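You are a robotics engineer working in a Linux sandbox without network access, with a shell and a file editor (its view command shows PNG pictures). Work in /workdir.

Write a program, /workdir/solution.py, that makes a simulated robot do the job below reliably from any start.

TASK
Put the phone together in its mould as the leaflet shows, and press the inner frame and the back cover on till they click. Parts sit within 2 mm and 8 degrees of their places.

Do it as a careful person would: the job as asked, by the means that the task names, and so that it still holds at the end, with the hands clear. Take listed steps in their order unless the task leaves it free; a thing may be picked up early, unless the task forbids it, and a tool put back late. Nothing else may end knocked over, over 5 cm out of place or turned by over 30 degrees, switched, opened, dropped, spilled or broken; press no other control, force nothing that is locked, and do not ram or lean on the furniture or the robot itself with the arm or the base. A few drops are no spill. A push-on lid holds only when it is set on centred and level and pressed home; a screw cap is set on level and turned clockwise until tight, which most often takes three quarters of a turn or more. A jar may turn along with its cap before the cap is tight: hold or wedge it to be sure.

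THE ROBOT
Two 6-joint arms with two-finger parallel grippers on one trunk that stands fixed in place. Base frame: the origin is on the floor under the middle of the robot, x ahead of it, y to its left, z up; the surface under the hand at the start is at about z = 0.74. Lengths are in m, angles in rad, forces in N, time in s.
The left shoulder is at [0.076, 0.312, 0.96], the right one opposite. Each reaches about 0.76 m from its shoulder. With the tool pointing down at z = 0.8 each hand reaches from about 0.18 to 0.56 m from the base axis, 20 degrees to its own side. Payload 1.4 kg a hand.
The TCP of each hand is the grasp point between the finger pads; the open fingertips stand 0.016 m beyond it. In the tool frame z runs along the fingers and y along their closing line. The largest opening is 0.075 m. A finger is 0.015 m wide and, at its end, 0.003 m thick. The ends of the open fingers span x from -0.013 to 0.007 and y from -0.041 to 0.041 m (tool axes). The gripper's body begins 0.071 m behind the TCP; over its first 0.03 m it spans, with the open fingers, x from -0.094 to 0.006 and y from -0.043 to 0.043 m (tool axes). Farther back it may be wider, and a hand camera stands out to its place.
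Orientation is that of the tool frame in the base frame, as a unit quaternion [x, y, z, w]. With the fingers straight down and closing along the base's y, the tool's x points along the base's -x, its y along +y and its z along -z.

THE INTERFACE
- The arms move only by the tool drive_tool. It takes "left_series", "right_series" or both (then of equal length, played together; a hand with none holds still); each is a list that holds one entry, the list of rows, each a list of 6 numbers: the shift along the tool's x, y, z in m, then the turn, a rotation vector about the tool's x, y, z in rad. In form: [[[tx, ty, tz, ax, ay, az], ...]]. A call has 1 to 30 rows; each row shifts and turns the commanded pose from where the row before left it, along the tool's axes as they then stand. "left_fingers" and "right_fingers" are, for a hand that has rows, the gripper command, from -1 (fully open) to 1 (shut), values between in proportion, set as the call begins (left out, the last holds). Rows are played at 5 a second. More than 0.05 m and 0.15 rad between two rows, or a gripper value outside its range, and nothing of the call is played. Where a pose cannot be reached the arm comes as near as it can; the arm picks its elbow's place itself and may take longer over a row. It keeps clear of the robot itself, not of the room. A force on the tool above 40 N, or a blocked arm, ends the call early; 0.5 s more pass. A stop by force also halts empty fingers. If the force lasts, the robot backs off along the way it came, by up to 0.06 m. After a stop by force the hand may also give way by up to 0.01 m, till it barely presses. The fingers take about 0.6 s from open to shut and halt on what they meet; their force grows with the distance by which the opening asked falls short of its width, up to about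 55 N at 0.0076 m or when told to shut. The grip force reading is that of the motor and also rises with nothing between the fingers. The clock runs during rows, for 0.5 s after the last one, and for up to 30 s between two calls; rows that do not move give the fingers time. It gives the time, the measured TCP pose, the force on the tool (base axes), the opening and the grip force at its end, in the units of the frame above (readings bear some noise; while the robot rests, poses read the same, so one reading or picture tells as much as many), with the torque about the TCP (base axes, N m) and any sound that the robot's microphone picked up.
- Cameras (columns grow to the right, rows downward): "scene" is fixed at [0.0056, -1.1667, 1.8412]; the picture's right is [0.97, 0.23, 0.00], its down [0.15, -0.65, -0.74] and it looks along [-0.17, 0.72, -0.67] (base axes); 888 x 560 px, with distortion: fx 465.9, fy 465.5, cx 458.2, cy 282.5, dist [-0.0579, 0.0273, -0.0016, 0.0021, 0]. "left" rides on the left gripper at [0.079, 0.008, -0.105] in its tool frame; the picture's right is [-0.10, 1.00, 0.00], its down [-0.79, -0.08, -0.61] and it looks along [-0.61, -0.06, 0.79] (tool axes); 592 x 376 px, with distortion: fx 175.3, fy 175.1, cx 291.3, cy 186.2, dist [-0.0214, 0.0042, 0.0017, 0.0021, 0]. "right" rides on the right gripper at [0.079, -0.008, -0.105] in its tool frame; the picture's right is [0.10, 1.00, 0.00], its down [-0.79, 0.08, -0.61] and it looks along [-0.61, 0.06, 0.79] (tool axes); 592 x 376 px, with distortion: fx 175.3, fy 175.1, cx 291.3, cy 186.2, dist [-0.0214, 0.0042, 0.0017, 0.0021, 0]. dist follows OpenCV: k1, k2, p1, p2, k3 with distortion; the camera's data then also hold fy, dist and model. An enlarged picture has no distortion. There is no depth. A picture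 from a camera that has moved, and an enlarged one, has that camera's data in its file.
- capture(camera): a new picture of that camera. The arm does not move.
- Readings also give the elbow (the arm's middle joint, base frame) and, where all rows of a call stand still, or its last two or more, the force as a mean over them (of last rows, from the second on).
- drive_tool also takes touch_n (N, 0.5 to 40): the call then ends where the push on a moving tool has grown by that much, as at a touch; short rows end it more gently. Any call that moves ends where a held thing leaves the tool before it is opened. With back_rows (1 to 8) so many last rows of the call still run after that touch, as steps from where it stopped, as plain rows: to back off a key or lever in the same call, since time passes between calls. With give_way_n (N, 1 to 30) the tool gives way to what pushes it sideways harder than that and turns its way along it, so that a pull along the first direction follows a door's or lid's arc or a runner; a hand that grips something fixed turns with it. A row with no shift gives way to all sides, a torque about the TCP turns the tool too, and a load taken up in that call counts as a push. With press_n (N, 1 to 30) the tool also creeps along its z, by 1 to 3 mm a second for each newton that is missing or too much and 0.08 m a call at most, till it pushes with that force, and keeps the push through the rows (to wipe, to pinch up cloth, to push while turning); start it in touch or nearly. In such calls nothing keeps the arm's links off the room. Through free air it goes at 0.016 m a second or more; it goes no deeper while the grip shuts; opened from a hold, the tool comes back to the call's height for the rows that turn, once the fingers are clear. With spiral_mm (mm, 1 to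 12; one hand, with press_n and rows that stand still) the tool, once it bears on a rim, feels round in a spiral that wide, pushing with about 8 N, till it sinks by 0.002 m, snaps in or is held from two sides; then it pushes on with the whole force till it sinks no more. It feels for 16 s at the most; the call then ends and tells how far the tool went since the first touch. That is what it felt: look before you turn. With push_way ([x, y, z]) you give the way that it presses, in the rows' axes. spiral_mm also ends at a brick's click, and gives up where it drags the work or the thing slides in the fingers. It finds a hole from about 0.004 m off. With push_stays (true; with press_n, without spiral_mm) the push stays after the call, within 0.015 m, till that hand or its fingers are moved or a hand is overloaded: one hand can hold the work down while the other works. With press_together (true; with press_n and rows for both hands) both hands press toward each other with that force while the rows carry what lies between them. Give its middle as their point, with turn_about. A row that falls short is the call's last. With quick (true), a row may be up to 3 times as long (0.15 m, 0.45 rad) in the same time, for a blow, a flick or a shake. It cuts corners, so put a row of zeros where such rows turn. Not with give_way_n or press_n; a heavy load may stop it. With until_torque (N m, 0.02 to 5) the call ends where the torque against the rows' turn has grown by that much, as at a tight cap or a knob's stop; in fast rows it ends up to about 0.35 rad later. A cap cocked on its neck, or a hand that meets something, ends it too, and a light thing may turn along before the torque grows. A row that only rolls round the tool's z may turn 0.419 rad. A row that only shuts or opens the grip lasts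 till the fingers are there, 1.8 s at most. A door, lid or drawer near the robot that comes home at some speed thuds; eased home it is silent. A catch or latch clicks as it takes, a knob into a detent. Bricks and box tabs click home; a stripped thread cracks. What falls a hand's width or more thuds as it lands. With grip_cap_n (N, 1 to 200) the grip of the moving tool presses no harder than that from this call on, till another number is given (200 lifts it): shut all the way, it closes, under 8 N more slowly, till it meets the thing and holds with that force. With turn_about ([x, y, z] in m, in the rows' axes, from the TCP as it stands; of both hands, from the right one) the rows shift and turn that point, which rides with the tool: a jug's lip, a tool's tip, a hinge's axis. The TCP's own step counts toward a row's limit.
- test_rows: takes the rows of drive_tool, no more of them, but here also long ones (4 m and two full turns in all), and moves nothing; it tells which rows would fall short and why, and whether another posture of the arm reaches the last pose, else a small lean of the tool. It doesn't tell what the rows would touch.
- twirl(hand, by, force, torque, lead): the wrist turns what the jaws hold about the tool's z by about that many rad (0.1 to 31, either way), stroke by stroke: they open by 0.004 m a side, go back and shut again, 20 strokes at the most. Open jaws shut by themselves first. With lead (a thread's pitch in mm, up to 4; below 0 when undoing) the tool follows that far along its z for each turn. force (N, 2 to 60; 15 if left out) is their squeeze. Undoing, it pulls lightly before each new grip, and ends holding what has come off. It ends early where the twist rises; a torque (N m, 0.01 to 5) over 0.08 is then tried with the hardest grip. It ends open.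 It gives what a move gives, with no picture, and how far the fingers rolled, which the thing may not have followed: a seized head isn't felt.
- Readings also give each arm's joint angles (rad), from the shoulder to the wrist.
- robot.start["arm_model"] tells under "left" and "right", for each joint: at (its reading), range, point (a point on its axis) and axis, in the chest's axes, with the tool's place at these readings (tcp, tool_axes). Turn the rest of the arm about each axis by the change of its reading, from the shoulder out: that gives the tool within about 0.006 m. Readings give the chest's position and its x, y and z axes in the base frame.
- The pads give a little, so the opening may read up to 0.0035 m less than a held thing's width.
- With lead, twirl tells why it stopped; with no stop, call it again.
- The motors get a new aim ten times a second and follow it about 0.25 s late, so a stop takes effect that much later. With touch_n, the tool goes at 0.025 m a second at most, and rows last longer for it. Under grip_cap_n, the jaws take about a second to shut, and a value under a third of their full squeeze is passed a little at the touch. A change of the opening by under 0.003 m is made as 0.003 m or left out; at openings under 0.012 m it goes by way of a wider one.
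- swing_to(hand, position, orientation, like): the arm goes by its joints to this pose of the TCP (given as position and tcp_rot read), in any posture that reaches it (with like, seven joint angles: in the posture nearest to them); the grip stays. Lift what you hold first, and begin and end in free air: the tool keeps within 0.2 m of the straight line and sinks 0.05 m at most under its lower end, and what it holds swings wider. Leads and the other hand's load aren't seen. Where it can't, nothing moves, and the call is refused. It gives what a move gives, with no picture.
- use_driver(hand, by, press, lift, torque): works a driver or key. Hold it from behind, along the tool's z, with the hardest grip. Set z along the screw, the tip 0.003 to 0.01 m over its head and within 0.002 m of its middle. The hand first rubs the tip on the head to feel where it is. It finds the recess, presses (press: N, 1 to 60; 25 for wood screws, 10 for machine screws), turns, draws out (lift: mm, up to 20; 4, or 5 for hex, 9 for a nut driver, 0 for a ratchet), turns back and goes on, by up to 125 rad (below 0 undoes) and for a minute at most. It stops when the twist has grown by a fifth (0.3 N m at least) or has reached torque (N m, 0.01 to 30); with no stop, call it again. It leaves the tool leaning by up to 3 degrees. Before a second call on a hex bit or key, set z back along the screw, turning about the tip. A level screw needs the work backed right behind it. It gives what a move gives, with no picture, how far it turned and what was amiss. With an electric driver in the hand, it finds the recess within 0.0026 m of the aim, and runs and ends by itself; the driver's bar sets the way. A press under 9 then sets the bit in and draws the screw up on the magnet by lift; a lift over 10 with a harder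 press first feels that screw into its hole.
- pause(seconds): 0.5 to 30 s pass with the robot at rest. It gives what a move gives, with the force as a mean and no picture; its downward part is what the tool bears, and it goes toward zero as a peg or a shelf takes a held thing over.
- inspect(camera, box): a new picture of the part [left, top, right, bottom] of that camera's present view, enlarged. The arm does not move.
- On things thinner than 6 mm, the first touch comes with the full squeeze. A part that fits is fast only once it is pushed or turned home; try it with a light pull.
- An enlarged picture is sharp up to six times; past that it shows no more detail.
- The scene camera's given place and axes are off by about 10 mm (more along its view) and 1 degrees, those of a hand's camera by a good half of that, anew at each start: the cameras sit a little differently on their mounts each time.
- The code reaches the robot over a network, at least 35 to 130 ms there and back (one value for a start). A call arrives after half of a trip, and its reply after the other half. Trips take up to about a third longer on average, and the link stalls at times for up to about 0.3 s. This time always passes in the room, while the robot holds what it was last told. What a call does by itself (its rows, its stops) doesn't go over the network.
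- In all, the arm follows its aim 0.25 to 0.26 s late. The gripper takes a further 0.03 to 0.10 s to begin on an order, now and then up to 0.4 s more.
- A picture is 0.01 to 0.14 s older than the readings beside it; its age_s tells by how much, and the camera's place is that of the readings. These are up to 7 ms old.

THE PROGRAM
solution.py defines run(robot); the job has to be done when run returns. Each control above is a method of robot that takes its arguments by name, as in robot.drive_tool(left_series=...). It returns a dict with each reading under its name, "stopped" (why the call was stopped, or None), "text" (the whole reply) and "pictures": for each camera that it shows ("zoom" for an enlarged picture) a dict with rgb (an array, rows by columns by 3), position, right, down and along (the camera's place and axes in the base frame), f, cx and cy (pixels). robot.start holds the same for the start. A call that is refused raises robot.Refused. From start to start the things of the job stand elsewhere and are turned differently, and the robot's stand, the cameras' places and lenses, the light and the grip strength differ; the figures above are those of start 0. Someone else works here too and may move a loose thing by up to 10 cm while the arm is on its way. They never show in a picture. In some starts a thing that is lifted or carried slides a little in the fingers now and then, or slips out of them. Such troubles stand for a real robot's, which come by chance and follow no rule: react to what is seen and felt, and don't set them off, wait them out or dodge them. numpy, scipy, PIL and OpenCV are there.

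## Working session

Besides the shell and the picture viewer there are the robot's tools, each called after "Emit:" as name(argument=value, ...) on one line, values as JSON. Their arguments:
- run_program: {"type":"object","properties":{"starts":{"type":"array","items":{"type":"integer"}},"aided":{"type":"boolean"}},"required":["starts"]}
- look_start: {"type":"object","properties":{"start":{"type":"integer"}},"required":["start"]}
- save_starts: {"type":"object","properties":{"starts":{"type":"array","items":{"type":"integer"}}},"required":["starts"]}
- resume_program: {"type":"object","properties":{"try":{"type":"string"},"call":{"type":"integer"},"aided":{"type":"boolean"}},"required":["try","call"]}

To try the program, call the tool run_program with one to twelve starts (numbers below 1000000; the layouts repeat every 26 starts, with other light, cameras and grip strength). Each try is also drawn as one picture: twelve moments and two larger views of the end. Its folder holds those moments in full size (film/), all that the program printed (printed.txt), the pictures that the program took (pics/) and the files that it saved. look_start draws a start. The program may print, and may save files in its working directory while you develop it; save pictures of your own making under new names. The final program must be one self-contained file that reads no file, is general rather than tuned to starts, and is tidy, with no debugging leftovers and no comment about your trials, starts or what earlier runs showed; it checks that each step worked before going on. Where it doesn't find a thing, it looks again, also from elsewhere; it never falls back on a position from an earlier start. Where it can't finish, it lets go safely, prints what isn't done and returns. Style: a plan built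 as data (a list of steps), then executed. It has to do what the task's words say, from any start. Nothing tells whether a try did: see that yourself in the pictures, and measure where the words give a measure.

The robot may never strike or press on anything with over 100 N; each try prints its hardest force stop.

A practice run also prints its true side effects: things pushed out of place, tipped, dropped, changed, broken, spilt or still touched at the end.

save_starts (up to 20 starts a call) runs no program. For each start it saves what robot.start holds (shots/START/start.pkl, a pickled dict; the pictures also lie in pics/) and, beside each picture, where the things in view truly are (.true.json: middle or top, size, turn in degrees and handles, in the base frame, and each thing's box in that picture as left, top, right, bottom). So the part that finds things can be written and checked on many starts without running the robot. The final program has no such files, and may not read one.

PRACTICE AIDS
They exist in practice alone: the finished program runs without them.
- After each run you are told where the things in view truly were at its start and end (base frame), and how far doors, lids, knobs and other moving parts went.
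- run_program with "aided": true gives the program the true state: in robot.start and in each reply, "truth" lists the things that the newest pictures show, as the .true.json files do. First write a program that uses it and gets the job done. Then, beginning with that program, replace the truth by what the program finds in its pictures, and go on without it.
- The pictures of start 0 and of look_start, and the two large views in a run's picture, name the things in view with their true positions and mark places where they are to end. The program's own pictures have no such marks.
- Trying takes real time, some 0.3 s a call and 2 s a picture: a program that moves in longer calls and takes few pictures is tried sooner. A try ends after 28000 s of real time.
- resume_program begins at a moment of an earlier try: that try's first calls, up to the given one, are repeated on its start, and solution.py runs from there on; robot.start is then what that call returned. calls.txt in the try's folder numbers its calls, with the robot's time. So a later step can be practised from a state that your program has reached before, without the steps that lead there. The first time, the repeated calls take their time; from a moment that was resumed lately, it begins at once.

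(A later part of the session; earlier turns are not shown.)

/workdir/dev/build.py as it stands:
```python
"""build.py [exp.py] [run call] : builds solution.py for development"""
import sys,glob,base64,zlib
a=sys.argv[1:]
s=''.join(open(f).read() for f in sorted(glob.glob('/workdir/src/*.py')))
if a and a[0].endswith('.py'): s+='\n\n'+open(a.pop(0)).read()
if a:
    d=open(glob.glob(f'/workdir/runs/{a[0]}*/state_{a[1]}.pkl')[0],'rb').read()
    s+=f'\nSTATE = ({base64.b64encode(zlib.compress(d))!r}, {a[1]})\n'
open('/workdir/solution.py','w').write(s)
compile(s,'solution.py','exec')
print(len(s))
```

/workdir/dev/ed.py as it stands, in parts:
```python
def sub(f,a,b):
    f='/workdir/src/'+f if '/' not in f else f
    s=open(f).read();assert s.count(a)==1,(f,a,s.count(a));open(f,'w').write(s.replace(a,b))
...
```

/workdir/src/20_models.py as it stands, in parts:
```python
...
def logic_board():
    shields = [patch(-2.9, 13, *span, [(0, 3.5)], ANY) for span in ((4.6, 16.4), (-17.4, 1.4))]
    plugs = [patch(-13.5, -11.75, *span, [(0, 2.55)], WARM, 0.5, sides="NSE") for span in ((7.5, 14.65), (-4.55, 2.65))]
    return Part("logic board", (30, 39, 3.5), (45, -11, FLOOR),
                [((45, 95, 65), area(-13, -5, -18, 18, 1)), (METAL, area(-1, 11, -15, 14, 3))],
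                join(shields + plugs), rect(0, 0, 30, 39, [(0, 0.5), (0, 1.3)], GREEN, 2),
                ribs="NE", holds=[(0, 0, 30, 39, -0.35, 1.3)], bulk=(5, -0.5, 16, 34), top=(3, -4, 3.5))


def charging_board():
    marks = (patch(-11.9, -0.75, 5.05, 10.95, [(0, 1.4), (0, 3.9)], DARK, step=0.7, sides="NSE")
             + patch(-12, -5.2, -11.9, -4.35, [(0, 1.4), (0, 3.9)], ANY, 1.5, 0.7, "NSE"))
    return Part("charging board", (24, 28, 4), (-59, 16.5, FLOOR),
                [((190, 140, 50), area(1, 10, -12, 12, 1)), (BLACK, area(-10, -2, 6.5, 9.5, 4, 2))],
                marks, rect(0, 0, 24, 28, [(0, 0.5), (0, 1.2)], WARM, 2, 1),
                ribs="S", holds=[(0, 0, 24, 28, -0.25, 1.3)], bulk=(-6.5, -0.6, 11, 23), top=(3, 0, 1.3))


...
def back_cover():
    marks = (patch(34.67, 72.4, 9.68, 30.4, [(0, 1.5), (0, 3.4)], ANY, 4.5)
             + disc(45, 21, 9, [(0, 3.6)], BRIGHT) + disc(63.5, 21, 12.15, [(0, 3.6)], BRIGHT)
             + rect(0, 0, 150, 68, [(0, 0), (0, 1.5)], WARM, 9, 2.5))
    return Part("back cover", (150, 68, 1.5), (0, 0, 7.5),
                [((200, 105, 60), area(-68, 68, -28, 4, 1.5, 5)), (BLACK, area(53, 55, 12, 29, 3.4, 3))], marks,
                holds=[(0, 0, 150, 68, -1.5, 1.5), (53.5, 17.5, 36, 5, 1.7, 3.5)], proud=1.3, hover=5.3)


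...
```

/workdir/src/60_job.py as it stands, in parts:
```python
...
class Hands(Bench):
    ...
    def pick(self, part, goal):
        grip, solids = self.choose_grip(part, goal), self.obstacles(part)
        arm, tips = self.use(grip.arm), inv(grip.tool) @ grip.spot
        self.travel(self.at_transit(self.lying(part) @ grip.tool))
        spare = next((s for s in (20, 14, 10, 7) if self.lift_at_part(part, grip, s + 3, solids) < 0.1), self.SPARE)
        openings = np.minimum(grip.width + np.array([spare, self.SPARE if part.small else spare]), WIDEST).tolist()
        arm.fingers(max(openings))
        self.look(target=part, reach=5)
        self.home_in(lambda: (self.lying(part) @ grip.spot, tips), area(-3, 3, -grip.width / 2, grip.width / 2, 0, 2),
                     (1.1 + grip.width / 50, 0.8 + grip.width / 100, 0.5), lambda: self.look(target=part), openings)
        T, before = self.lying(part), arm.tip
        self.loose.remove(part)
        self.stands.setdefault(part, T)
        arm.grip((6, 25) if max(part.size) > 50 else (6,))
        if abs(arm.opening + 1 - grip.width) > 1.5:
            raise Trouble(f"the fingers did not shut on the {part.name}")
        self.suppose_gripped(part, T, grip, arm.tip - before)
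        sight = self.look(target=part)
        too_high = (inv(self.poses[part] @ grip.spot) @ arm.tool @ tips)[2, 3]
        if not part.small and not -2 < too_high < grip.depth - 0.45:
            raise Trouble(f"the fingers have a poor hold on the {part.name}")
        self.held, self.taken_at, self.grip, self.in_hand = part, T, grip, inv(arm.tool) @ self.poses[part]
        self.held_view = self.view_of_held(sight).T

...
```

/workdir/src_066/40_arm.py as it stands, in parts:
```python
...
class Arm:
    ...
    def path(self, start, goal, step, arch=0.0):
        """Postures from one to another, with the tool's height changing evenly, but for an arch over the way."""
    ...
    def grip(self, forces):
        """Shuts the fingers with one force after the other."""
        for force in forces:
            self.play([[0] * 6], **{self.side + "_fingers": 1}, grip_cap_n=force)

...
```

```bash
cd /workdir && python3 - <<'E'
import sys; sys.path.insert(0,'dev')
from ed import *
sub('60_job.py','not -2 < too_high < grip.depth - 0.45','not -2.2 < too_high < grip.depth - 1')
sub('20_models.py','(0, 0, 30, 39, -0.35, 1.3)','(0, 0, 30, 39, -0.8, 1.3)')
sub('20_models.py','(0, 0, 24, 28, -0.25, 1.3)','(0, 0, 24, 28, -0.7, 1.3)')
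sub('20_models.py','(53.5, 17.5, 36, 5, 1.7, 3.5)','(53.5, 17.5, 36, 5, 1.55, 3.5)')
E
grep -h "RELEASE charging\|OFFSET charging\|RELEASE logic\|OFFSET logic" runs/069*/log.txt | cut -c1-110; cat dev/plan.py | head -40
```

```text
  RELEASE logic board [-0.37 -0.03 5.23 0.12 0.04 -0.12] spare 2 c 63
  OFFSET logic board [-0.31 -0.15 -0.13 0.37 -0.71 -0.00] sd z 0.17 c 71
  RELEASE charging board [-0.13 0.29 3.77 0.28 0.25 -0.14] spare 2 c 105
  OFFSET charging board [0.24 0.39 -0.42 1.31 1.47 1.44] sd z 0.28 c 113
  RELEASE logic board [-0.10 -0.01 4.52 -0.02 0.00 -0.12] spare 2 c 66
  OFFSET logic board [0.08 -0.14 -0.21 0.69 0.57 -0.12] sd z 0.17 c 74
  RELEASE charging board [-0.18 0.24 6.10 -0.14 0.13 0.17] spare 8 c 106
  OFFSET charging board [0.07 0.07 -0.39 4.62 -0.13 0.27] sd z 0.39 c 114
  RELEASE logic board [-0.38 -0.09 2.80 0.12 -0.01 0.09] spare 2 c 117
  OFFSET logic board [-0.20 -0.13 0.01 0.30 -0.08 -0.04] sd z 0.14 c 125
  RELEASE charging board [-0.48 -0.48 3.50 -0.06 0.08 0.12] spare 8 c 177
  OFFSET charging board [0.22 0.07 -0.17 0.85 1.91 1.40] sd z 0.28 c 185
  RELEASE logic board [0.50 0.40 3.61 0.11 -0.09 0.16] spare 2 c 76
  OFFSET logic board [0.18 0.23 -0.29 0.23 0.36 0.08] sd z 0.18 c 84
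  RELEASE charging board [0.20 0.12 3.53 0.17 -0.06 0.10] spare 5 c 127
  OFFSET charging board [-0.06 -0.12 0.11 2.54 2.06 1.54] sd z 0.86 c 135
  OFFSET charging board [0.20 -0.08 0.22 0.71 1.66 1.60] sd z 0.74 c 159
  RELEASE logic board [-0.13 0.19 3.80 -0.00 0.20 -0.01] spare 2 c 77
  OFFSET logic board [-0.10 0.22 -0.08 0.47 0.09 -0.04] sd z 0.18 c 85
  RELEASE charging board [0.10 -0.47 4.51 -0.01 0.23 -0.29] spare 2 c 118
  OFFSET charging board [0.11 0.17 -0.15 0.12 2.22 1.40] sd z 0.35 c 126
  RELEASE logic board [0.13 -0.44 4.17 -0.13 0.04 0.15] spare 2 c 70
  OFFSET logic board [-0.02 0.34 -0.53 0.04 -3.07 -1.45] sd z 0.39 c 80
  RELEASE charging board [0.06 -0.30 2.09 0.07 -0.08 -0.15] spare 2 c 128
  OFFSET charging board [0.39 0.54 -0.37 1.49 1.43 2.13] sd z 0.25 c 138
  RELEASE logic board [0.21 -0.17 3.18 0.09 -0.04 0.19] spare 2 c 73
  OFFSET logic board [0.07 -0.34 0.03 0.26 -0.25 -0.19] sd z 0.16 c 81
  RELEASE charging board [0.49 -0.47 4.89 0.06 0.18 -0.29] spare 8 c 157
  OFFSET charging board [-0.12 0.24 -0.18 1.20 1.46 1.39] sd z 0.28 c 167
  RELEASE logic board [0.15 0.30 3.67 0.19 -0.03 0.09] spare 2 c 67
  OFFSET logic board [0.25 0.12 -0.05 0.28 -0.38 -0.02] sd z 0.16 c 77
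  RELEASE charging board [-0.15 -0.55 2.57 -0.15 0.13 0.07] spare 8 c 118
  OFFSET charging board [0.11 0.46 -0.21 1.13 1.56 2.04] sd z 0.27 c 126
  RELEASE logic board [0.36 -0.47 4.61 -0.04 -0.25 -0.05] spare 2 c 80
  OFFSET logic board [-0.39 0.02 -0.07 0.25 0.02 -0.03] sd z 0.16 c 90
  RELEASE charging board [-0.30 -0.22 12.63 -0.09 0.04 0.41] spare 2 c 143
  OFFSET charging board [0.10 0.11 0.22 -0.48 0.92 0.44] sd z 0.36 c 151
  RELEASE logic board [0.34 0.04 4.12 0.14 -0.11 -0.25] spare 2 c 74
  OFFSET logic board [-0.38 -0.19 0.01 0.26 0.10 -0.05] sd z 0.16 c 82
  RELEASE charging board [-0.33 -0.44 4.18 -0.21 -0.14 0.02] spare 8 c 117
  OFFSET charging board [-0.03 0.37 0.22 -0.02 1.37 0.46] sd z 0.35 c 125
  RELEASE logic board [-0.08 0.16 3.56 0.22 -0.16 0.07] spare 2 c 76
  OFFSET logic board [-0.01 -0.13 -0.08 0.16 -0.19 -0.01] sd z 0.15 c 84
  RELEASE charging board [0.62 0.42 4.16 0.19 0.14 0.01] spare 8 c 127
  OFFSET charging board [-0.07 0.25 -0.03 0.89 1.48 1.99] sd z 0.26 c 137
"""offline test of the grip planner on the true layouts"""
from common import *
import json
class R:
    def swing_to(s,**k): return s.start
P=dict(zip([p.name for p in INNER_PARTS+[FRAME,COVER]],[(150,-55,3),(-140,-55,-4),(140,5,6),(200,5,-2),(205,-80,-4),(205,-40,3),(-140,5,0),(-200,-55,6),(0,108,3),(-148,105,0),(148,105,0)]))
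L={4:(393,-65,-90),8:(393,-15,-90),24:(443,-65,-90),17:(443,-15,-90),0:(443,85,-90),2:(443,135,-90),9:(493,-15,-90),20:(493,35,-90),6:(493,85,-90),18:(493,135,-90),3:(430,338,-45)}
for s in ([int(a) for a in sys.argv[1:]] or L):
    r=R();r.start=pickle.load(open(f'shots/{s}/start.pkl','rb'));x,y,a=L[s]
    W=flat(x,y,753,a*DEG)@pose((0,20,0))
    Bench.find_mats=lambda self:[W]
    b=Hands(r);b.belief.put('mould',flat(0,-20,0),np.zeros(6));b.mould_known=True
    for p in INNER_PARTS+[FRAME,COVER]:
        u,v,w=P[p.name];b.suppose(p,flat(u,v-20,PEDESTAL,w*DEG),1,0,0,0);b.loose.add(p);b.stands[p]=b.poses[p]
    print('start',s,L[s])
    for p in INNER_PARTS+[FRAME,COVER]:
        t=time.time()
        try:
            g=b.choose_grip(p,b.seat(p));lean=twist(inv(g.spot)@g.tool@DOWN)*D6
            rooms=[g.arm.errors.posture(T@g.tool)[2] for T in (b.lying(p),b.seat(p)) for h in (0,15)]
            print('  %-15s %s q%4.0f xy %5.1f %5.1f z %.1f roll %2.0f pitch %3.0f hover %.1f cost %.1f elbow %.2f %.2f cpu %.1f'%(p.name,g.arm.side[0],yaw_of(g.spot)/DEG,*g.spot[:3,3],lean[3],-lean[4],max(b.lift_at(b.seat(p),g.tool,g.width,2.5,b.obstacles(p)),p.hover),g.cost,min(rooms[:2]),min(rooms[2:]),time.time()-t))
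            b.active=g.arm
        except Trouble as e: print('  ',e,time.time()-t)
        b.loose.discard(p);b.fitted.add(p)
```

```bash
cd /workdir && python3 dev/build.py
```

```text
98147
```

Emit:
run_program(starts=[358,361,347,352,353,354,344,357,341,342,362,355])

```text
start 358: the program ran to its end; ended at 1025 s after 666 calls; force stops 0; side effects: none; picture: runs/080_start358/film.png
truly, at the start (base frame, m): green logic board middle [0.438, -0.115, 0.752], turned -87.0 degrees; yellow charging board middle [0.438, 0.175, 0.752], turned -94.0 degrees; large rear camera middle [0.498, -0.105, 0.753], turned -84.0 degrees; earpiece middle [0.413, -0.17, 0.752], turned -94.0 degrees; loudspeaker middle [0.438, 0.235, 0.752], turned -84.0 degrees; slim battery middle [0.601, 0.035, 0.752], turned -87.0 degrees; dark blue inner frame middle [0.598, 0.183, 0.752], turned -90.0 degrees; orange back cover middle [0.598, -0.113, 0.752], turned -90.0 degrees; stripped phone chassis middle [0.493, 0.035, 0.755], turned -90.0 degrees; aluminium phone mould middle [0.493, 0.035, 0.753], turned -90.0 degrees; blue parts mat middle [0.513, 0.035, 0.745], turned -90.0 degrees
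truly, at the end (base frame, m): green logic board middle [0.482, -0.01, 0.757], turned -90.0 degrees; yellow charging board middle [0.51, 0.094, 0.758], turned -90.0 degrees; large rear camera middle [0.514, -0.028, 0.758], turned -90.0 degrees; earpiece middle [0.472, -0.032, 0.757], turned -90.0 degrees; loudspeaker middle [0.472, 0.094, 0.758], turned -90.0 degrees; slim battery middle [0.493, 0.043, 0.758], turned -90.0 degrees; dark blue inner frame middle [0.493, 0.035, 0.759], turned -90.0 degrees; orange back cover middle [0.493, 0.035, 0.763], turned -90.0 degrees
The phone is put together.

start 361: the program ran to its end; ended at 1074 s after 696 calls; force stops 0; side effects: none; picture: runs/080_start361/film.png
truly, at the start (base frame, m): green logic board middle [0.497, 0.193, 0.752], turned -42.0 degrees; yellow charging board middle [0.292, 0.398, 0.752], turned -49.0 degrees; large rear camera middle [0.532, 0.243, 0.753], turned -39.0 degrees; loudspeaker middle [0.25, 0.441, 0.752], turned -39.0 degrees; vibration motor middle [0.334, 0.441, 0.752], turned -47.0 degrees; slim battery middle [0.506, 0.414, 0.752], turned -42.0 degrees; dark blue inner frame middle [0.4, 0.517, 0.752], turned -45.0 degrees; orange back cover middle [0.609, 0.308, 0.752], turned -45.0 degrees; stripped phone chassis middle [0.43, 0.338, 0.755], turned -45.0 degrees; aluminium phone mould middle [0.43, 0.338, 0.753], turned -45.0 degrees; blue parts mat middle [0.444, 0.352, 0.745], turned -45.0 degrees
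truly, at the end (base frame, m): yellow charging board middle [0.401, 0.392, 0.758], turned -45.0 degrees; large rear camera middle [0.49, 0.308, 0.758], turned -45.0 degrees; loudspeaker middle [0.374, 0.365, 0.758], turned -45.0 degrees; vibration motor middle [0.385, 0.377, 0.757], turned -52.0 degrees; slim battery middle [0.425, 0.344, 0.758], turned -45.0 degrees; dark blue inner frame middle [0.431, 0.339, 0.759], turned -45.0 degrees; orange back cover middle [0.431, 0.339, 0.763], turned -45.0 degrees; stripped phone chassis middle [0.431, 0.339, 0.755], turned -45.0 degrees; aluminium phone mould middle [0.43, 0.338, 0.753], turned -45.0 degrees; blue parts mat middle [0.444, 0.352, 0.745], turned -45.0 degrees
The phone is put together.

start 347: the program ran to its end; ended at 1064 s after 686 calls; force stops 0; side effects: none; picture: runs/080_start347/film.png
truly, at the start (base frame, m): green logic board middle [0.438, -0.165, 0.752], turned -87.0 degrees; yellow charging board middle [0.438, 0.125, 0.752], turned -94.0 degrees; large rear camera middle [0.498, -0.155, 0.753], turned -84.0 degrees; small rear camera middle [0.498, -0.215, 0.753], turned -92.0 degrees; earpiece middle [0.413, -0.22, 0.752], turned -94.0 degrees; loudspeaker middle [0.438, 0.185, 0.752], turned -84.0 degrees; slim battery middle [0.601, -0.015, 0.752], turned -87.0 degrees; dark blue inner frame middle [0.598, 0.133, 0.752], turned -90.0 degrees; orange back cover middle [0.598, -0.163, 0.752], turned -90.0 degrees; stripped phone chassis middle [0.493, -0.015, 0.755], turned -90.0 degrees; aluminium phone mould middle [0.493, -0.015, 0.753], turned -90.0 degrees; blue parts mat middle [0.513, -0.015, 0.745], turned -90.0 degrees
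truly, at the end (base frame, m): green logic board middle [0.483, -0.06, 0.757], turned -90.0 degrees; yellow charging board middle [0.51, 0.044, 0.758], turned -90.0 degrees; large rear camera middle [0.515, -0.079, 0.758], turned -90.0 degrees; small rear camera middle [0.515, -0.06, 0.758], turned -89.0 degrees; earpiece middle [0.473, -0.083, 0.757], turned -90.0 degrees; loudspeaker middle [0.472, 0.043, 0.758], turned -90.0 degrees; slim battery middle [0.494, -0.007, 0.758], turned -90.0 degrees; dark blue inner frame middle [0.493, -0.015, 0.759], turned -90.0 degrees; orange back cover middle [0.493, -0.015, 0.763], turned -90.0 degrees
The phone is put together.

start 352: the program ran to its end; ended at 1151 s after 837 calls; force stops 0; side effects: none; picture: runs/080_start352/film.png
truly, at the start (base frame, m): green logic board middle [0.438, -0.165, 0.752], turned -87.0 degrees; yellow charging board middle [0.438, 0.125, 0.752], turned -94.0 degrees; large rear camera middle [0.498, -0.155, 0.753], turned -84.0 degrees; small rear camera middle [0.498, -0.215, 0.753], turned -92.0 degrees; tiny selfie camera middle [0.453, -0.22, 0.752], turned -87.0 degrees; earpiece middle [0.413, -0.22, 0.752], turned -94.0 degrees; loudspeaker middle [0.438, 0.185, 0.752], turned -84.0 degrees; slim battery middle [0.601, -0.015, 0.752], turned -87.0 degrees; dark blue inner frame middle [0.598, 0.133, 0.752], turned -90.0 degrees; orange back cover middle [0.598, -0.163, 0.752], turned -90.0 degrees
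truly, at the end (base frame, m): green logic board middle [0.481, -0.06, 0.757], turned -90.0 degrees; yellow charging board middle [0.509, 0.044, 0.757], turned 90.0 degrees; large rear camera middle [0.498, -0.155, 0.753], turned -84.0 degrees; small rear camera middle [0.498, -0.215, 0.753], turned -92.0 degrees; tiny selfie camera middle [0.453, -0.22, 0.752], turned -87.0 degrees; earpiece middle [0.413, -0.22, 0.752], turned -94.0 degrees; loudspeaker middle [0.438, 0.185, 0.752], turned -84.0 degrees; slim battery middle [0.601, -0.015, 0.752], turned -87.0 degrees; dark blue inner frame middle [0.598, 0.133, 0.752], turned -90.0 degrees; orange back cover middle [0.598, -0.163, 0.752], turned -90.0 degrees
Trouble: the right arm was stopped: stopped in row 9 (right hand): the held thing left the tool; the commanded pose is now the measured one
Trouble: the charging board is not where it was
Trouble: the charging board was not found
Trouble: the charging board was not found
Trouble: the charging board was not found
Trouble: the charging board was not found
Trouble: the charging board was not found
Trouble: the charging board was not found
Trouble: the charging board was not found
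Trouble: the charging board was not found
Not done: lay the charging board in; lay the large camera in; lay the small camera in; lay the earpiece in; lay the selfie camera in; lay the motor in; lay the loudspeaker in; lay the battery in; check the parts at the camera end; check the other parts; nudge the loudspeaker clear of the frame's corner; lay the inner frame on; press the inner frame on; lay the back cover on; press the back cover on; take the hands away

start 353: the program ran to its end; ended at 940 s after 632 calls; force stops 0; side effects: none; picture: runs/080_start353/film.png
truly, at the start (base frame, m): green logic board middle [0.438, -0.115, 0.752], turned -87.0 degrees; yellow charging board middle [0.438, 0.175, 0.752], turned -94.0 degrees; large rear camera middle [0.498, -0.105, 0.753], turned -84.0 degrees; earpiece middle [0.413, -0.17, 0.752], turned -94.0 degrees; loudspeaker middle [0.438, 0.235, 0.752], turned -84.0 degrees; slim battery middle [0.601, 0.035, 0.752], turned -87.0 degrees; dark blue inner frame middle [0.598, 0.183, 0.752], turned -90.0 degrees; orange back cover middle [0.598, -0.113, 0.752], turned -90.0 degrees; stripped phone chassis middle [0.493, 0.035, 0.755], turned -90.0 degrees; aluminium phone mould middle [0.493, 0.035, 0.753], turned -90.0 degrees; blue parts mat middle [0.513, 0.035, 0.745], turned -90.0 degrees
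truly, at the end (base frame, m): green logic board middle [0.482, -0.01, 0.757], turned -90.0 degrees; yellow charging board middle [0.509, 0.094, 0.758], turned -90.0 degrees; large rear camera middle [0.514, -0.029, 0.758], turned -90.0 degrees; earpiece middle [0.471, -0.033, 0.757], turned -90.0 degrees; loudspeaker middle [0.472, 0.094, 0.758], turned -90.0 degrees; slim battery middle [0.493, 0.043, 0.758], turned -90.0 degrees; dark blue inner frame middle [0.493, 0.035, 0.759], turned -90.0 degrees; orange back cover middle [0.493, 0.035, 0.763], turned -90.0 degrees
Trouble: the mould is not where it was
The phone is put together.

start 354: the program ran to its end; ended at 1119 s after 676 calls; force stops 0; side effects: none; picture: runs/080_start354/film.png
truly, at the start (base frame, m): green logic board middle [0.438, -0.165, 0.752], turned -87.0 degrees; yellow charging board middle [0.438, 0.125, 0.752], turned -94.0 degrees; large rear camera middle [0.498, -0.155, 0.753], turned -84.0 degrees; small rear camera middle [0.498, -0.215, 0.753], turned -92.0 degrees; earpiece middle [0.413, -0.22, 0.752], turned -94.0 degrees; loudspeaker middle [0.438, 0.185, 0.752], turned -84.0 degrees; slim battery middle [0.601, -0.015, 0.752], turned -87.0 degrees; dark blue inner frame middle [0.598, 0.133, 0.752], turned -90.0 degrees; orange back cover middle [0.598, -0.163, 0.752], turned -90.0 degrees; stripped phone chassis middle [0.493, -0.015, 0.755], turned -90.0 degrees; aluminium phone mould middle [0.493, -0.015, 0.753], turned -90.0 degrees; blue parts mat middle [0.513, -0.015, 0.745], turned -90.0 degrees
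truly, at the end (base frame, m): green logic board middle [0.482, -0.06, 0.757], turned -90.0 degrees; yellow charging board middle [0.51, 0.044, 0.758], turned -90.0 degrees; large rear camera middle [0.514, -0.078, 0.758], turned -90.0 degrees; small rear camera middle [0.514, -0.06, 0.758], turned -90.0 degrees; earpiece middle [0.472, -0.082, 0.757], turned -90.0 degrees; loudspeaker middle [0.472, 0.044, 0.758], turned -90.0 degrees; slim battery middle [0.493, -0.007, 0.758], turned -90.0 degrees; dark blue inner frame middle [0.493, -0.015, 0.759], turned -90.0 degrees; orange back cover middle [0.493, -0.015, 0.763], turned -90.0 degrees
The phone is put together.

start 344: the program ran to its end; ended at 1019 s after 652 calls; force stops 0; side effects: none; picture: runs/080_start344/film.png
truly, at the start (base frame, m): green logic board middle [0.438, -0.065, 0.752], turned -87.0 degrees; yellow charging board middle [0.438, 0.225, 0.752], turned -94.0 degrees; large rear camera middle [0.498, -0.055, 0.753], turned -84.0 degrees; small rear camera middle [0.498, -0.115, 0.753], turned -92.0 degrees; earpiece middle [0.413, -0.12, 0.752], turned -94.0 degrees; loudspeaker middle [0.438, 0.285, 0.752], turned -84.0 degrees; slim battery middle [0.601, 0.085, 0.752], turned -87.0 degrees; dark blue inner frame middle [0.598, 0.233, 0.752], turned -90.0 degrees; orange back cover middle [0.598, -0.063, 0.752], turned -90.0 degrees
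truly, at the end (base frame, m): green logic board middle [0.482, 0.04, 0.757], turned -90.0 degrees; yellow charging board middle [0.509, 0.144, 0.758], turned -90.0 degrees; large rear camera middle [0.514, 0.021, 0.758], turned -90.0 degrees; small rear camera middle [0.514, 0.04, 0.758], turned -90.0 degrees; earpiece middle [0.472, 0.018, 0.757], turned -90.0 degrees; loudspeaker middle [0.472, 0.144, 0.758], turned -90.0 degrees; slim battery middle [0.493, 0.093, 0.758], turned -90.0 degrees; dark blue inner frame middle [0.493, 0.085, 0.759], turned -90.0 degrees; orange back cover middle [0.493, 0.085, 0.763], turned -90.0 degrees
The phone is put together.

start 357: the program ran to its end; ended at 1063 s after 755 calls; force stops 0; side effects: none; picture: runs/080_start357/film.png
truly, at the start (base frame, m): green logic board middle [0.438, -0.015, 0.752], turned -87.0 degrees; yellow charging board middle [0.438, 0.275, 0.752], turned -94.0 degrees; large rear camera middle [0.498, -0.005, 0.753], turned -84.0 degrees; small rear camera middle [0.498, -0.065, 0.753], turned -92.0 degrees; earpiece middle [0.413, -0.07, 0.752], turned -94.0 degrees; loudspeaker middle [0.438, 0.335, 0.752], turned -84.0 degrees; slim battery middle [0.601, 0.135, 0.752], turned -87.0 degrees; dark blue inner frame middle [0.598, 0.283, 0.752], turned -90.0 degrees; orange back cover middle [0.598, -0.013, 0.752], turned -90.0 degrees
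truly, at the end (base frame, m): green logic board middle [0.482, 0.09, 0.757], turned -90.0 degrees; yellow charging board middle [0.51, 0.194, 0.758], turned -90.0 degrees; large rear camera middle [0.514, 0.072, 0.758], turned -90.0 degrees; earpiece middle [0.472, 0.068, 0.757], turned -90.0 degrees; loudspeaker middle [0.438, 0.335, 0.752], turned -84.0 degrees; slim battery middle [0.601, 0.135, 0.752], turned -87.0 degrees; dark blue inner frame middle [0.598, 0.283, 0.752], turned -90.0 degrees; orange back cover middle [0.598, -0.013, 0.752], turned -90.0 degrees
Trouble: the fingers did not shut on the selfie camera
Trouble: the fingers did not shut on the selfie camera
Trouble: the selfie camera is not where it was
Trouble: the fingers did not shut on the selfie camera
Trouble: the selfie camera is not where it was
Trouble: the fingers did not shut on the selfie camera
Trouble: the fingers did not shut on the selfie camera
Trouble: the selfie camera is not where it was
Trouble: the selfie camera is not where it was
Not done: lay the selfie camera in; lay the motor in; lay the loudspeaker in; lay the battery in; check the parts at the camera end; check the other parts; nudge the loudspeaker clear of the frame's corner; lay the inner frame on; press the inner frame on; lay the back cover on; press the back cover on; take the hands away

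start 341: the program ran to its end; ended at 997 s after 644 calls; force stops 0; side effects: none; picture: runs/080_start341/film.png
truly, at the start (base frame, m): green logic board middle [0.497, 0.193, 0.752], turned -42.0 degrees; yellow charging board middle [0.292, 0.398, 0.752], turned -49.0 degrees; large rear camera middle [0.532, 0.243, 0.753], turned -39.0 degrees; small rear camera middle [0.575, 0.2, 0.753], turned -47.0 degrees; earpiece middle [0.518, 0.136, 0.752], turned -49.0 degrees; loudspeaker middle [0.25, 0.441, 0.752], turned -39.0 degrees; vibration motor middle [0.334, 0.441, 0.752], turned -47.0 degrees; slim battery middle [0.506, 0.414, 0.752], turned -42.0 degrees; dark blue inner frame middle [0.4, 0.517, 0.752], turned -45.0 degrees; orange back cover middle [0.609, 0.308, 0.752], turned -45.0 degrees; stripped phone chassis middle [0.43, 0.338, 0.755], turned -45.0 degrees; aluminium phone mould middle [0.43, 0.338, 0.753], turned -45.0 degrees; blue parts mat middle [0.444, 0.352, 0.745], turned -45.0 degrees
truly, at the end (base frame, m): yellow charging board middle [0.4, 0.391, 0.758], turned -45.0 degrees; large rear camera middle [0.49, 0.308, 0.758], turned -45.0 degrees; loudspeaker middle [0.374, 0.364, 0.758], turned -45.0 degrees; vibration motor middle [0.385, 0.376, 0.757], turned -47.0 degrees; slim battery middle [0.425, 0.344, 0.758], turned -45.0 degrees; dark blue inner frame middle [0.43, 0.338, 0.759], turned -45.0 degrees; orange back cover middle [0.43, 0.338, 0.763], turned -45.0 degrees; stripped phone chassis middle [0.43, 0.338, 0.755], turned -45.0 degrees; aluminium phone mould middle [0.43, 0.338, 0.753], turned -45.0 degrees; blue parts mat middle [0.444, 0.352, 0.745], turned -45.0 degrees
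Trouble: the mould is not where it was
The phone is put together.

start 342: the program ran to its end; ended at 866 s after 587 calls; force stops 0; side effects: none; picture: runs/080_start342/film.png
truly, at the start (base frame, m): green logic board middle [0.338, -0.215, 0.752], turned -87.0 degrees; yellow charging board middle [0.338, 0.075, 0.752], turned -94.0 degrees; large rear camera middle [0.398, -0.205, 0.753], turned -84.0 degrees; small rear camera middle [0.398, -0.265, 0.753], turned -92.0 degrees; earpiece middle [0.313, -0.27, 0.752], turned -94.0 degrees; loudspeaker middle [0.338, 0.135, 0.752], turned -84.0 degrees; vibration motor middle [0.398, 0.075, 0.752], turned -92.0 degrees; slim battery middle [0.501, -0.065, 0.752], turned -87.0 degrees; dark blue inner frame middle [0.498, 0.083, 0.752], turned -90.0 degrees; orange back cover middle [0.498, -0.213, 0.752], turned -90.0 degrees; stripped phone chassis middle [0.393, -0.065, 0.755], turned -90.0 degrees; aluminium phone mould middle [0.393, -0.065, 0.753], turned -90.0 degrees; blue parts mat middle [0.413, -0.065, 0.745], turned -90.0 degrees
truly, at the end (base frame, m): green logic board middle [0.382, -0.11, 0.757], turned -90.0 degrees; yellow charging board middle [0.41, -0.006, 0.758], turned -91.0 degrees; large rear camera middle [0.414, -0.129, 0.758], turned -91.0 degrees; small rear camera middle [0.414, -0.11, 0.758], turned -90.0 degrees; loudspeaker middle [0.372, -0.007, 0.758], turned -90.0 degrees; vibration motor middle [0.388, -0.006, 0.757], turned -93.0 degrees; slim battery middle [0.394, -0.057, 0.758], turned -90.0 degrees; dark blue inner frame middle [0.393, -0.065, 0.759], turned -90.0 degrees; orange back cover middle [0.393, -0.065, 0.763], turned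 -90.0 degrees
The phone is put together.

start 362: the program ran to its end; ended at 1040 s after 688 calls; force stops 0; side effects: none; picture: runs/080_start362/film.png
truly, at the start (base frame, m): green logic board middle [0.388, -0.215, 0.752], turned -87.0 degrees; yellow charging board middle [0.388, 0.075, 0.752], turned -94.0 degrees; large rear camera middle [0.448, -0.205, 0.753], turned -84.0 degrees; small rear camera middle [0.448, -0.265, 0.753], turned -92.0 degrees; earpiece middle [0.363, -0.27, 0.752], turned -94.0 degrees; loudspeaker middle [0.388, 0.135, 0.752], turned -84.0 degrees; slim battery middle [0.551, -0.065, 0.752], turned -87.0 degrees; dark blue inner frame middle [0.548, 0.083, 0.752], turned -90.0 degrees; orange back cover middle [0.548, -0.213, 0.752], turned -90.0 degrees; stripped phone chassis middle [0.443, -0.065, 0.755], turned -90.0 degrees; aluminium phone mould middle [0.443, -0.065, 0.753], turned -90.0 degrees; blue parts mat middle [0.463, -0.065, 0.745], turned -90.0 degrees
truly, at the end (base frame, m): green logic board middle [0.432, -0.111, 0.757], turned -90.0 degrees; yellow charging board middle [0.46, -0.007, 0.758], turned -90.0 degrees; large rear camera middle [0.464, -0.129, 0.758], turned -90.0 degrees; small rear camera middle [0.464, -0.11, 0.758], turned -90.0 degrees; loudspeaker middle [0.422, -0.007, 0.758], turned -90.0 degrees; slim battery middle [0.444, -0.058, 0.758], turned -90.0 degrees; dark blue inner frame middle [0.443, -0.065, 0.759], turned -90.0 degrees; orange back cover middle [0.443, -0.065, 0.763], turned -90.0 degrees
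Trouble: the fingers have a poor hold on the inner frame
The phone is put together.

start 355: the program ran to its end; ended at 1141 s after 708 calls; force stops 0; side effects: none; picture: runs/080_start355/film.png
truly, at the start (base frame, m): green logic board middle [0.388, -0.165, 0.752], turned -87.0 degrees; yellow charging board middle [0.388, 0.125, 0.752], turned -94.0 degrees; large rear camera middle [0.448, -0.155, 0.753], turned -84.0 degrees; small rear camera middle [0.448, -0.215, 0.753], turned -92.0 degrees; tiny selfie camera middle [0.403, -0.22, 0.752], turned -87.0 degrees; earpiece middle [0.363, -0.22, 0.752], turned -94.0 degrees; loudspeaker middle [0.388, 0.185, 0.752], turned -84.0 degrees; vibration motor middle [0.448, 0.125, 0.752], turned -92.0 degrees; slim battery middle [0.551, -0.015, 0.752], turned -87.0 degrees; dark blue inner frame middle [0.548, 0.133, 0.752], turned -90.0 degrees; orange back cover middle [0.548, -0.163, 0.752], turned -90.0 degrees; stripped phone chassis middle [0.443, -0.015, 0.755], turned -90.0 degrees; aluminium phone mould middle [0.443, -0.015, 0.753], turned -90.0 degrees; blue parts mat middle [0.463, -0.015, 0.745], turned -90.0 degrees
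truly, at the end (base frame, m): green logic board middle [0.432, -0.059, 0.757], turned -91.0 degrees; yellow charging board middle [0.459, 0.045, 0.758], turned -90.0 degrees; large rear camera middle [0.463, -0.078, 0.758], turned -90.0 degrees; small rear camera middle [0.464, -0.059, 0.758], turned -89.0 degrees; earpiece middle [0.421, -0.081, 0.757], turned -90.0 degrees; loudspeaker middle [0.421, 0.045, 0.758], turned -90.0 degrees; slim battery middle [0.443, -0.006, 0.758], turned -90.0 degrees; dark blue inner frame middle [0.443, -0.014, 0.759], turned -90.0 degrees; orange back cover middle [0.443, -0.014, 0.763], turned -90.0 degrees
The phone is put together.
```

```bash
cd /workdir; sed -n '/PICK charging/,/was not found/p' runs/080_start352/log.txt | head -60 | cut -c1-230
```

```text
PICK charging board left spot [-0.00 -8.40 -0.70 0.00 0.00 90.00] roll/pitch [  0. -21.] elbows (1.85 1.18) cost 12.96 cpu 1.15 c 128
  L23l t212 c134 tip [-147.2  -82.6   19. ] d [-0.9 -1.1  1.3] all 0.90/465 mat 1.00/217 mou 0.76/177 +rul 1.00/65 !cha 0.71/104 [-140.14 -74.69 -3.17 0.00 0.01 -3.99] cha 0.71/104 [-140.13 -74.65 -3.20 0.00 0.00 -3.96] 
  AIM left c 135
  L24l t218 c139 tip [-141.6  -82.1    1. ] d [ 0.4 -0.1 -0.4] all 0.95/375 mat 1.00/203 mou 0.90/174 rul 1.00/62 !cha 0.70/102 [-140.14 -74.60 -3.16 0.00 0.01 -3.92] cha 0.70/102 [-140.15 -74.50 -3.20 0.00 0.00 -3.83] 
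  L25l t235 c147 tip [-141.1  -79.3   -1.8] d [-0.5  0.1 -0.1] all 0.95/376 mat 1.00/202 mou 0.90/175 rul 1.00/61 !cha 0.68/99 [-140.09 -74.49 -3.18 0.01 0.01 -3.86] cha 0.68/99 [-140.08 -74.46 -3.20 0.00 0.00 -3.89] 
  HOPS 7 first [-1.4 -1.8 -1.2] rms [0.6 0.7 0.9] bias [-0.  -0.2  0.1 -0.3 -0.1  0. ]
  CLOSED at [0.61 0.65 -0.46 0.01 -0.04 0.19] opening 23.40 of 24 kick [ 0.3  0.5 -0. ]
  L26l t239 c150 tip [-140.9  -78.8   -1.8] d [-0.1 -0.   0.1] all 0.92/406 mat 1.00/219 mou 0.76/186 rul 1.00/60 cha 0.77/79 [-140.58 -74.03 -2.52 1.47 5.44 -4.54] 
     held 0.79/47 23.40 [-0.15 0.01 0.09 -0.00 -0.07 -0.01] to seat [-81.49 -70.61 -4.52 1.46 5.44 -4.48]
  IN HAND [0.71 -0.27 -0.90 -5.54 1.14 0.87]
  L27l t244 c154 tip [-57.8  -8.7  25. ] d [ 0.4 -1.1 -1.3] mou 0.75/691 
     held 0.96/52 23.40 [-0.16 0.02 0.13 0.00 -0.10 -0.01] to seat [1.30 -0.43 22.17 -0.13 0.10 -0.15]
  AIM left c 155
  L28l t250 c159 tip [-58.5  -8.5  14.6] d [ 0.2 -0.   0.3] mou 0.73/652 
     held 0.96/52 23.40 [-0.18 0.02 0.20 0.00 0.01 -0.01] to seat [0.52 -0.21 11.76 -0.08 -0.01 -0.00]
  L29l t265 c166 tip [-59.1  -8.4   9. ] d [-0.4  0.  -0. ] mou 0.71/630 
     held 0.89/48 23.40 [-0.23 0.01 0.29 0.00 0.33 -0.01] to seat [-0.06 -0.17 6.14 -0.08 -0.03 -0.18]
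  HOPS 6 first [ 0.3 -0.2  0.9] rms [1.  0.8 0.8] bias [ 0.   0.  -0.  -0.1  0.   0.1]
  RELEASE charging board [-0.06 -0.17 6.14 -0.08 -0.03 -0.18] spare 2 c 166
     kick [1.9 0.1 0.6]
TROUBLE the charging board is not where it was c 171
  L30l t270 c171 tip [-57.8  -9.7  16.6] d [-0.1  0.5 -0.4] mou 0.67/609 !cha 0.20/11 [-59.03 -3.32 2.46 9.78 0.33 0.11] !cha 0.41/22 [-67.81 3.14 3.74 3.12 2.01 -1.24] 
STATE charging board 172
  L31l t275 c178 tip [-89.8 -57.1 145.8] d [-0.7 -0.4  0.3] all 0.82/812 mat 1.00/383 mou 0.88/252 +++++rul 1.00/79 
cand charging board ((0.46 21.68 79.65 2.04 3.26) (0.44 19.48 98.97 3.49 2.77) (0.42 6.91 50.72 23.32 3.37))
TROUBLE the charging board is not where it was c 182
  L32r t288 c182 tip [16.2 70.1 27.7] d [-3.9 -1.5  0.4] all 0.84/244 mat 0.96/108 mou 0.90/120 -!cha 0.48/70 [19.40 79.40 -8.59 -2.42 0.03 3.51] !cha 0.49/72 [20.37 77.08 -6.30 -4.11 1.24 4.36] 
  L33r t292 c188 tip [ 37.1 -57.2 147. ] d [-0.3  0.7 -0.8] all 0.85/909 mat 1.00/327 mou 0.95/299 ++++-+rul 1.00/62 
  L34l t301 c195 tip [-155.1  -48.6  150.7] d [0.7 0.  0.1] all 0.91/872 mat 0.96/388 mou 0.93/262 +++++rul 1.00/89 
  L35r t310 c202 tip [151.1 -47.8 149.5] d [-0.6  0.5  0.6] all 0.91/863 mat 1.00/381 mou 0.92/231 ++++++-rul 1.00/89 
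cand charging board ((0.49 -24.15 102.08 -2.09 2.66) (0.48 29.68 76.36 7.27 2.79) (0.45 36.19 58.30 17.29 2.78))
  L36r t320 c205 tip [-14.1  91.5  29.8] d [ 1.9 -1.  -1.3] all 0.92/235 mat 1.00/80 mou 0.96/80 +!cha 0.70/14 [-24.06 100.04 -16.47 -4.97 -1.23 2.90] cha 0.70/14 [-23.96 98.01 -15.42 -1.64 -0.58 3.02] 
TROUBLE the charging board is not where it was c 208
  L37r t323 c208 tip [-75.9  57.6  36.1] d [ 0.8 -0.1 -0.7] all 0.78/131 mat 1.00/66 mou 0.82/84 
TROUBLE the charging board is not where it was c 211
  L38r t326 c211 tip [30.9 66.8 23.2] d [-1.8  0.   1.5] all 0.87/239 mat 0.95/57 mou 0.92/133 +!cha 0.40/58 [28.25 69.53 5.66 6.04 6.28 0.05] !cha 0.51/74 [29.57 66.32 9.07 9.69 -3.82 -2.56] 
  L39l t337 c219 tip [-202.  -115.3  148.9] d [-0.7  1.6  0.2] all 0.91/695 mat 1.00/338 mou 0.93/200 ++-+rul 1.00/89 
  L40l t341 c225 tip [ -34.7 -130.3  145.6] d [-0.7 -1.3 -0.8] all 0.91/898 mat 1.00/390 mou 0.96/290 +-++-+rul 0.98/83 
  L41r t349 c232 tip [ 196.2 -127.8  146.2] d [-1.4  0.8 -0.2] all 0.95/732 mat 1.00/326 mou 0.95/189 +++++rul 1.00/89 
cand charging board ((0.44 91.79 -49.44 -21.37 -88.47) (0.40 76.82 20.98 -6.78 1.13) (0.39 -59.06 10.34 5.86 -0.27))
  L42r t359 c238 tip [202.4  16.2 150. ] d [-0.4 -0.4 -0.2] all 0.91/769 mat 1.00/240 mou 0.95/280 +++++ 
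  L43r t362 c244 tip [ 51.1  -6.9 151.3] d [0.9 0.1 0.2] all 0.81/827 mat 1.00/294 mou 0.94/280 ++++-+rul 1.00/40 
  L44l t372 c251 tip [-206.5    9.6  148.3] d [1.3 0.8 1.5] all 0.80/722 mat 1.00/320 mou 0.69/241 ++++rul 1.00/42 
cand charging board ((0.47 31.13 57.95 19.07 3.04) (0.43 24.45 81.48 -0.10 3.23) (0.42 -23.74 101.15 -1.09 2.74))
  L45r t387 c255 tip [33.8 54.5 27.8] d [ 0.9  0.2 -0.7] all 0.85/335 mat 1.00/124 mou 0.93/162 -!cha 0.60/87 [34.56 56.14 18.83 1.86 -0.11 1.99] cha 0.61/89 [34.80 55.81 19.16 1.74 -0.43 1.99] 
TROUBLE the charging board is not where it was c 258
  L46r t390 c258 tip [-24.2  20.6  24.6] d [ 0.7  0.4 -0.3] all 0.90/242 mat 1.00/70 mou 0.94/186 !cha 0.05/8 [34.81 55.77 19.20 1.73 -0.43 2.00] !cha 0.54/59 [23.61 50.39 17.38 2.43 0.90 3.20] 
TROUBLE the charging board was not found c 258
```

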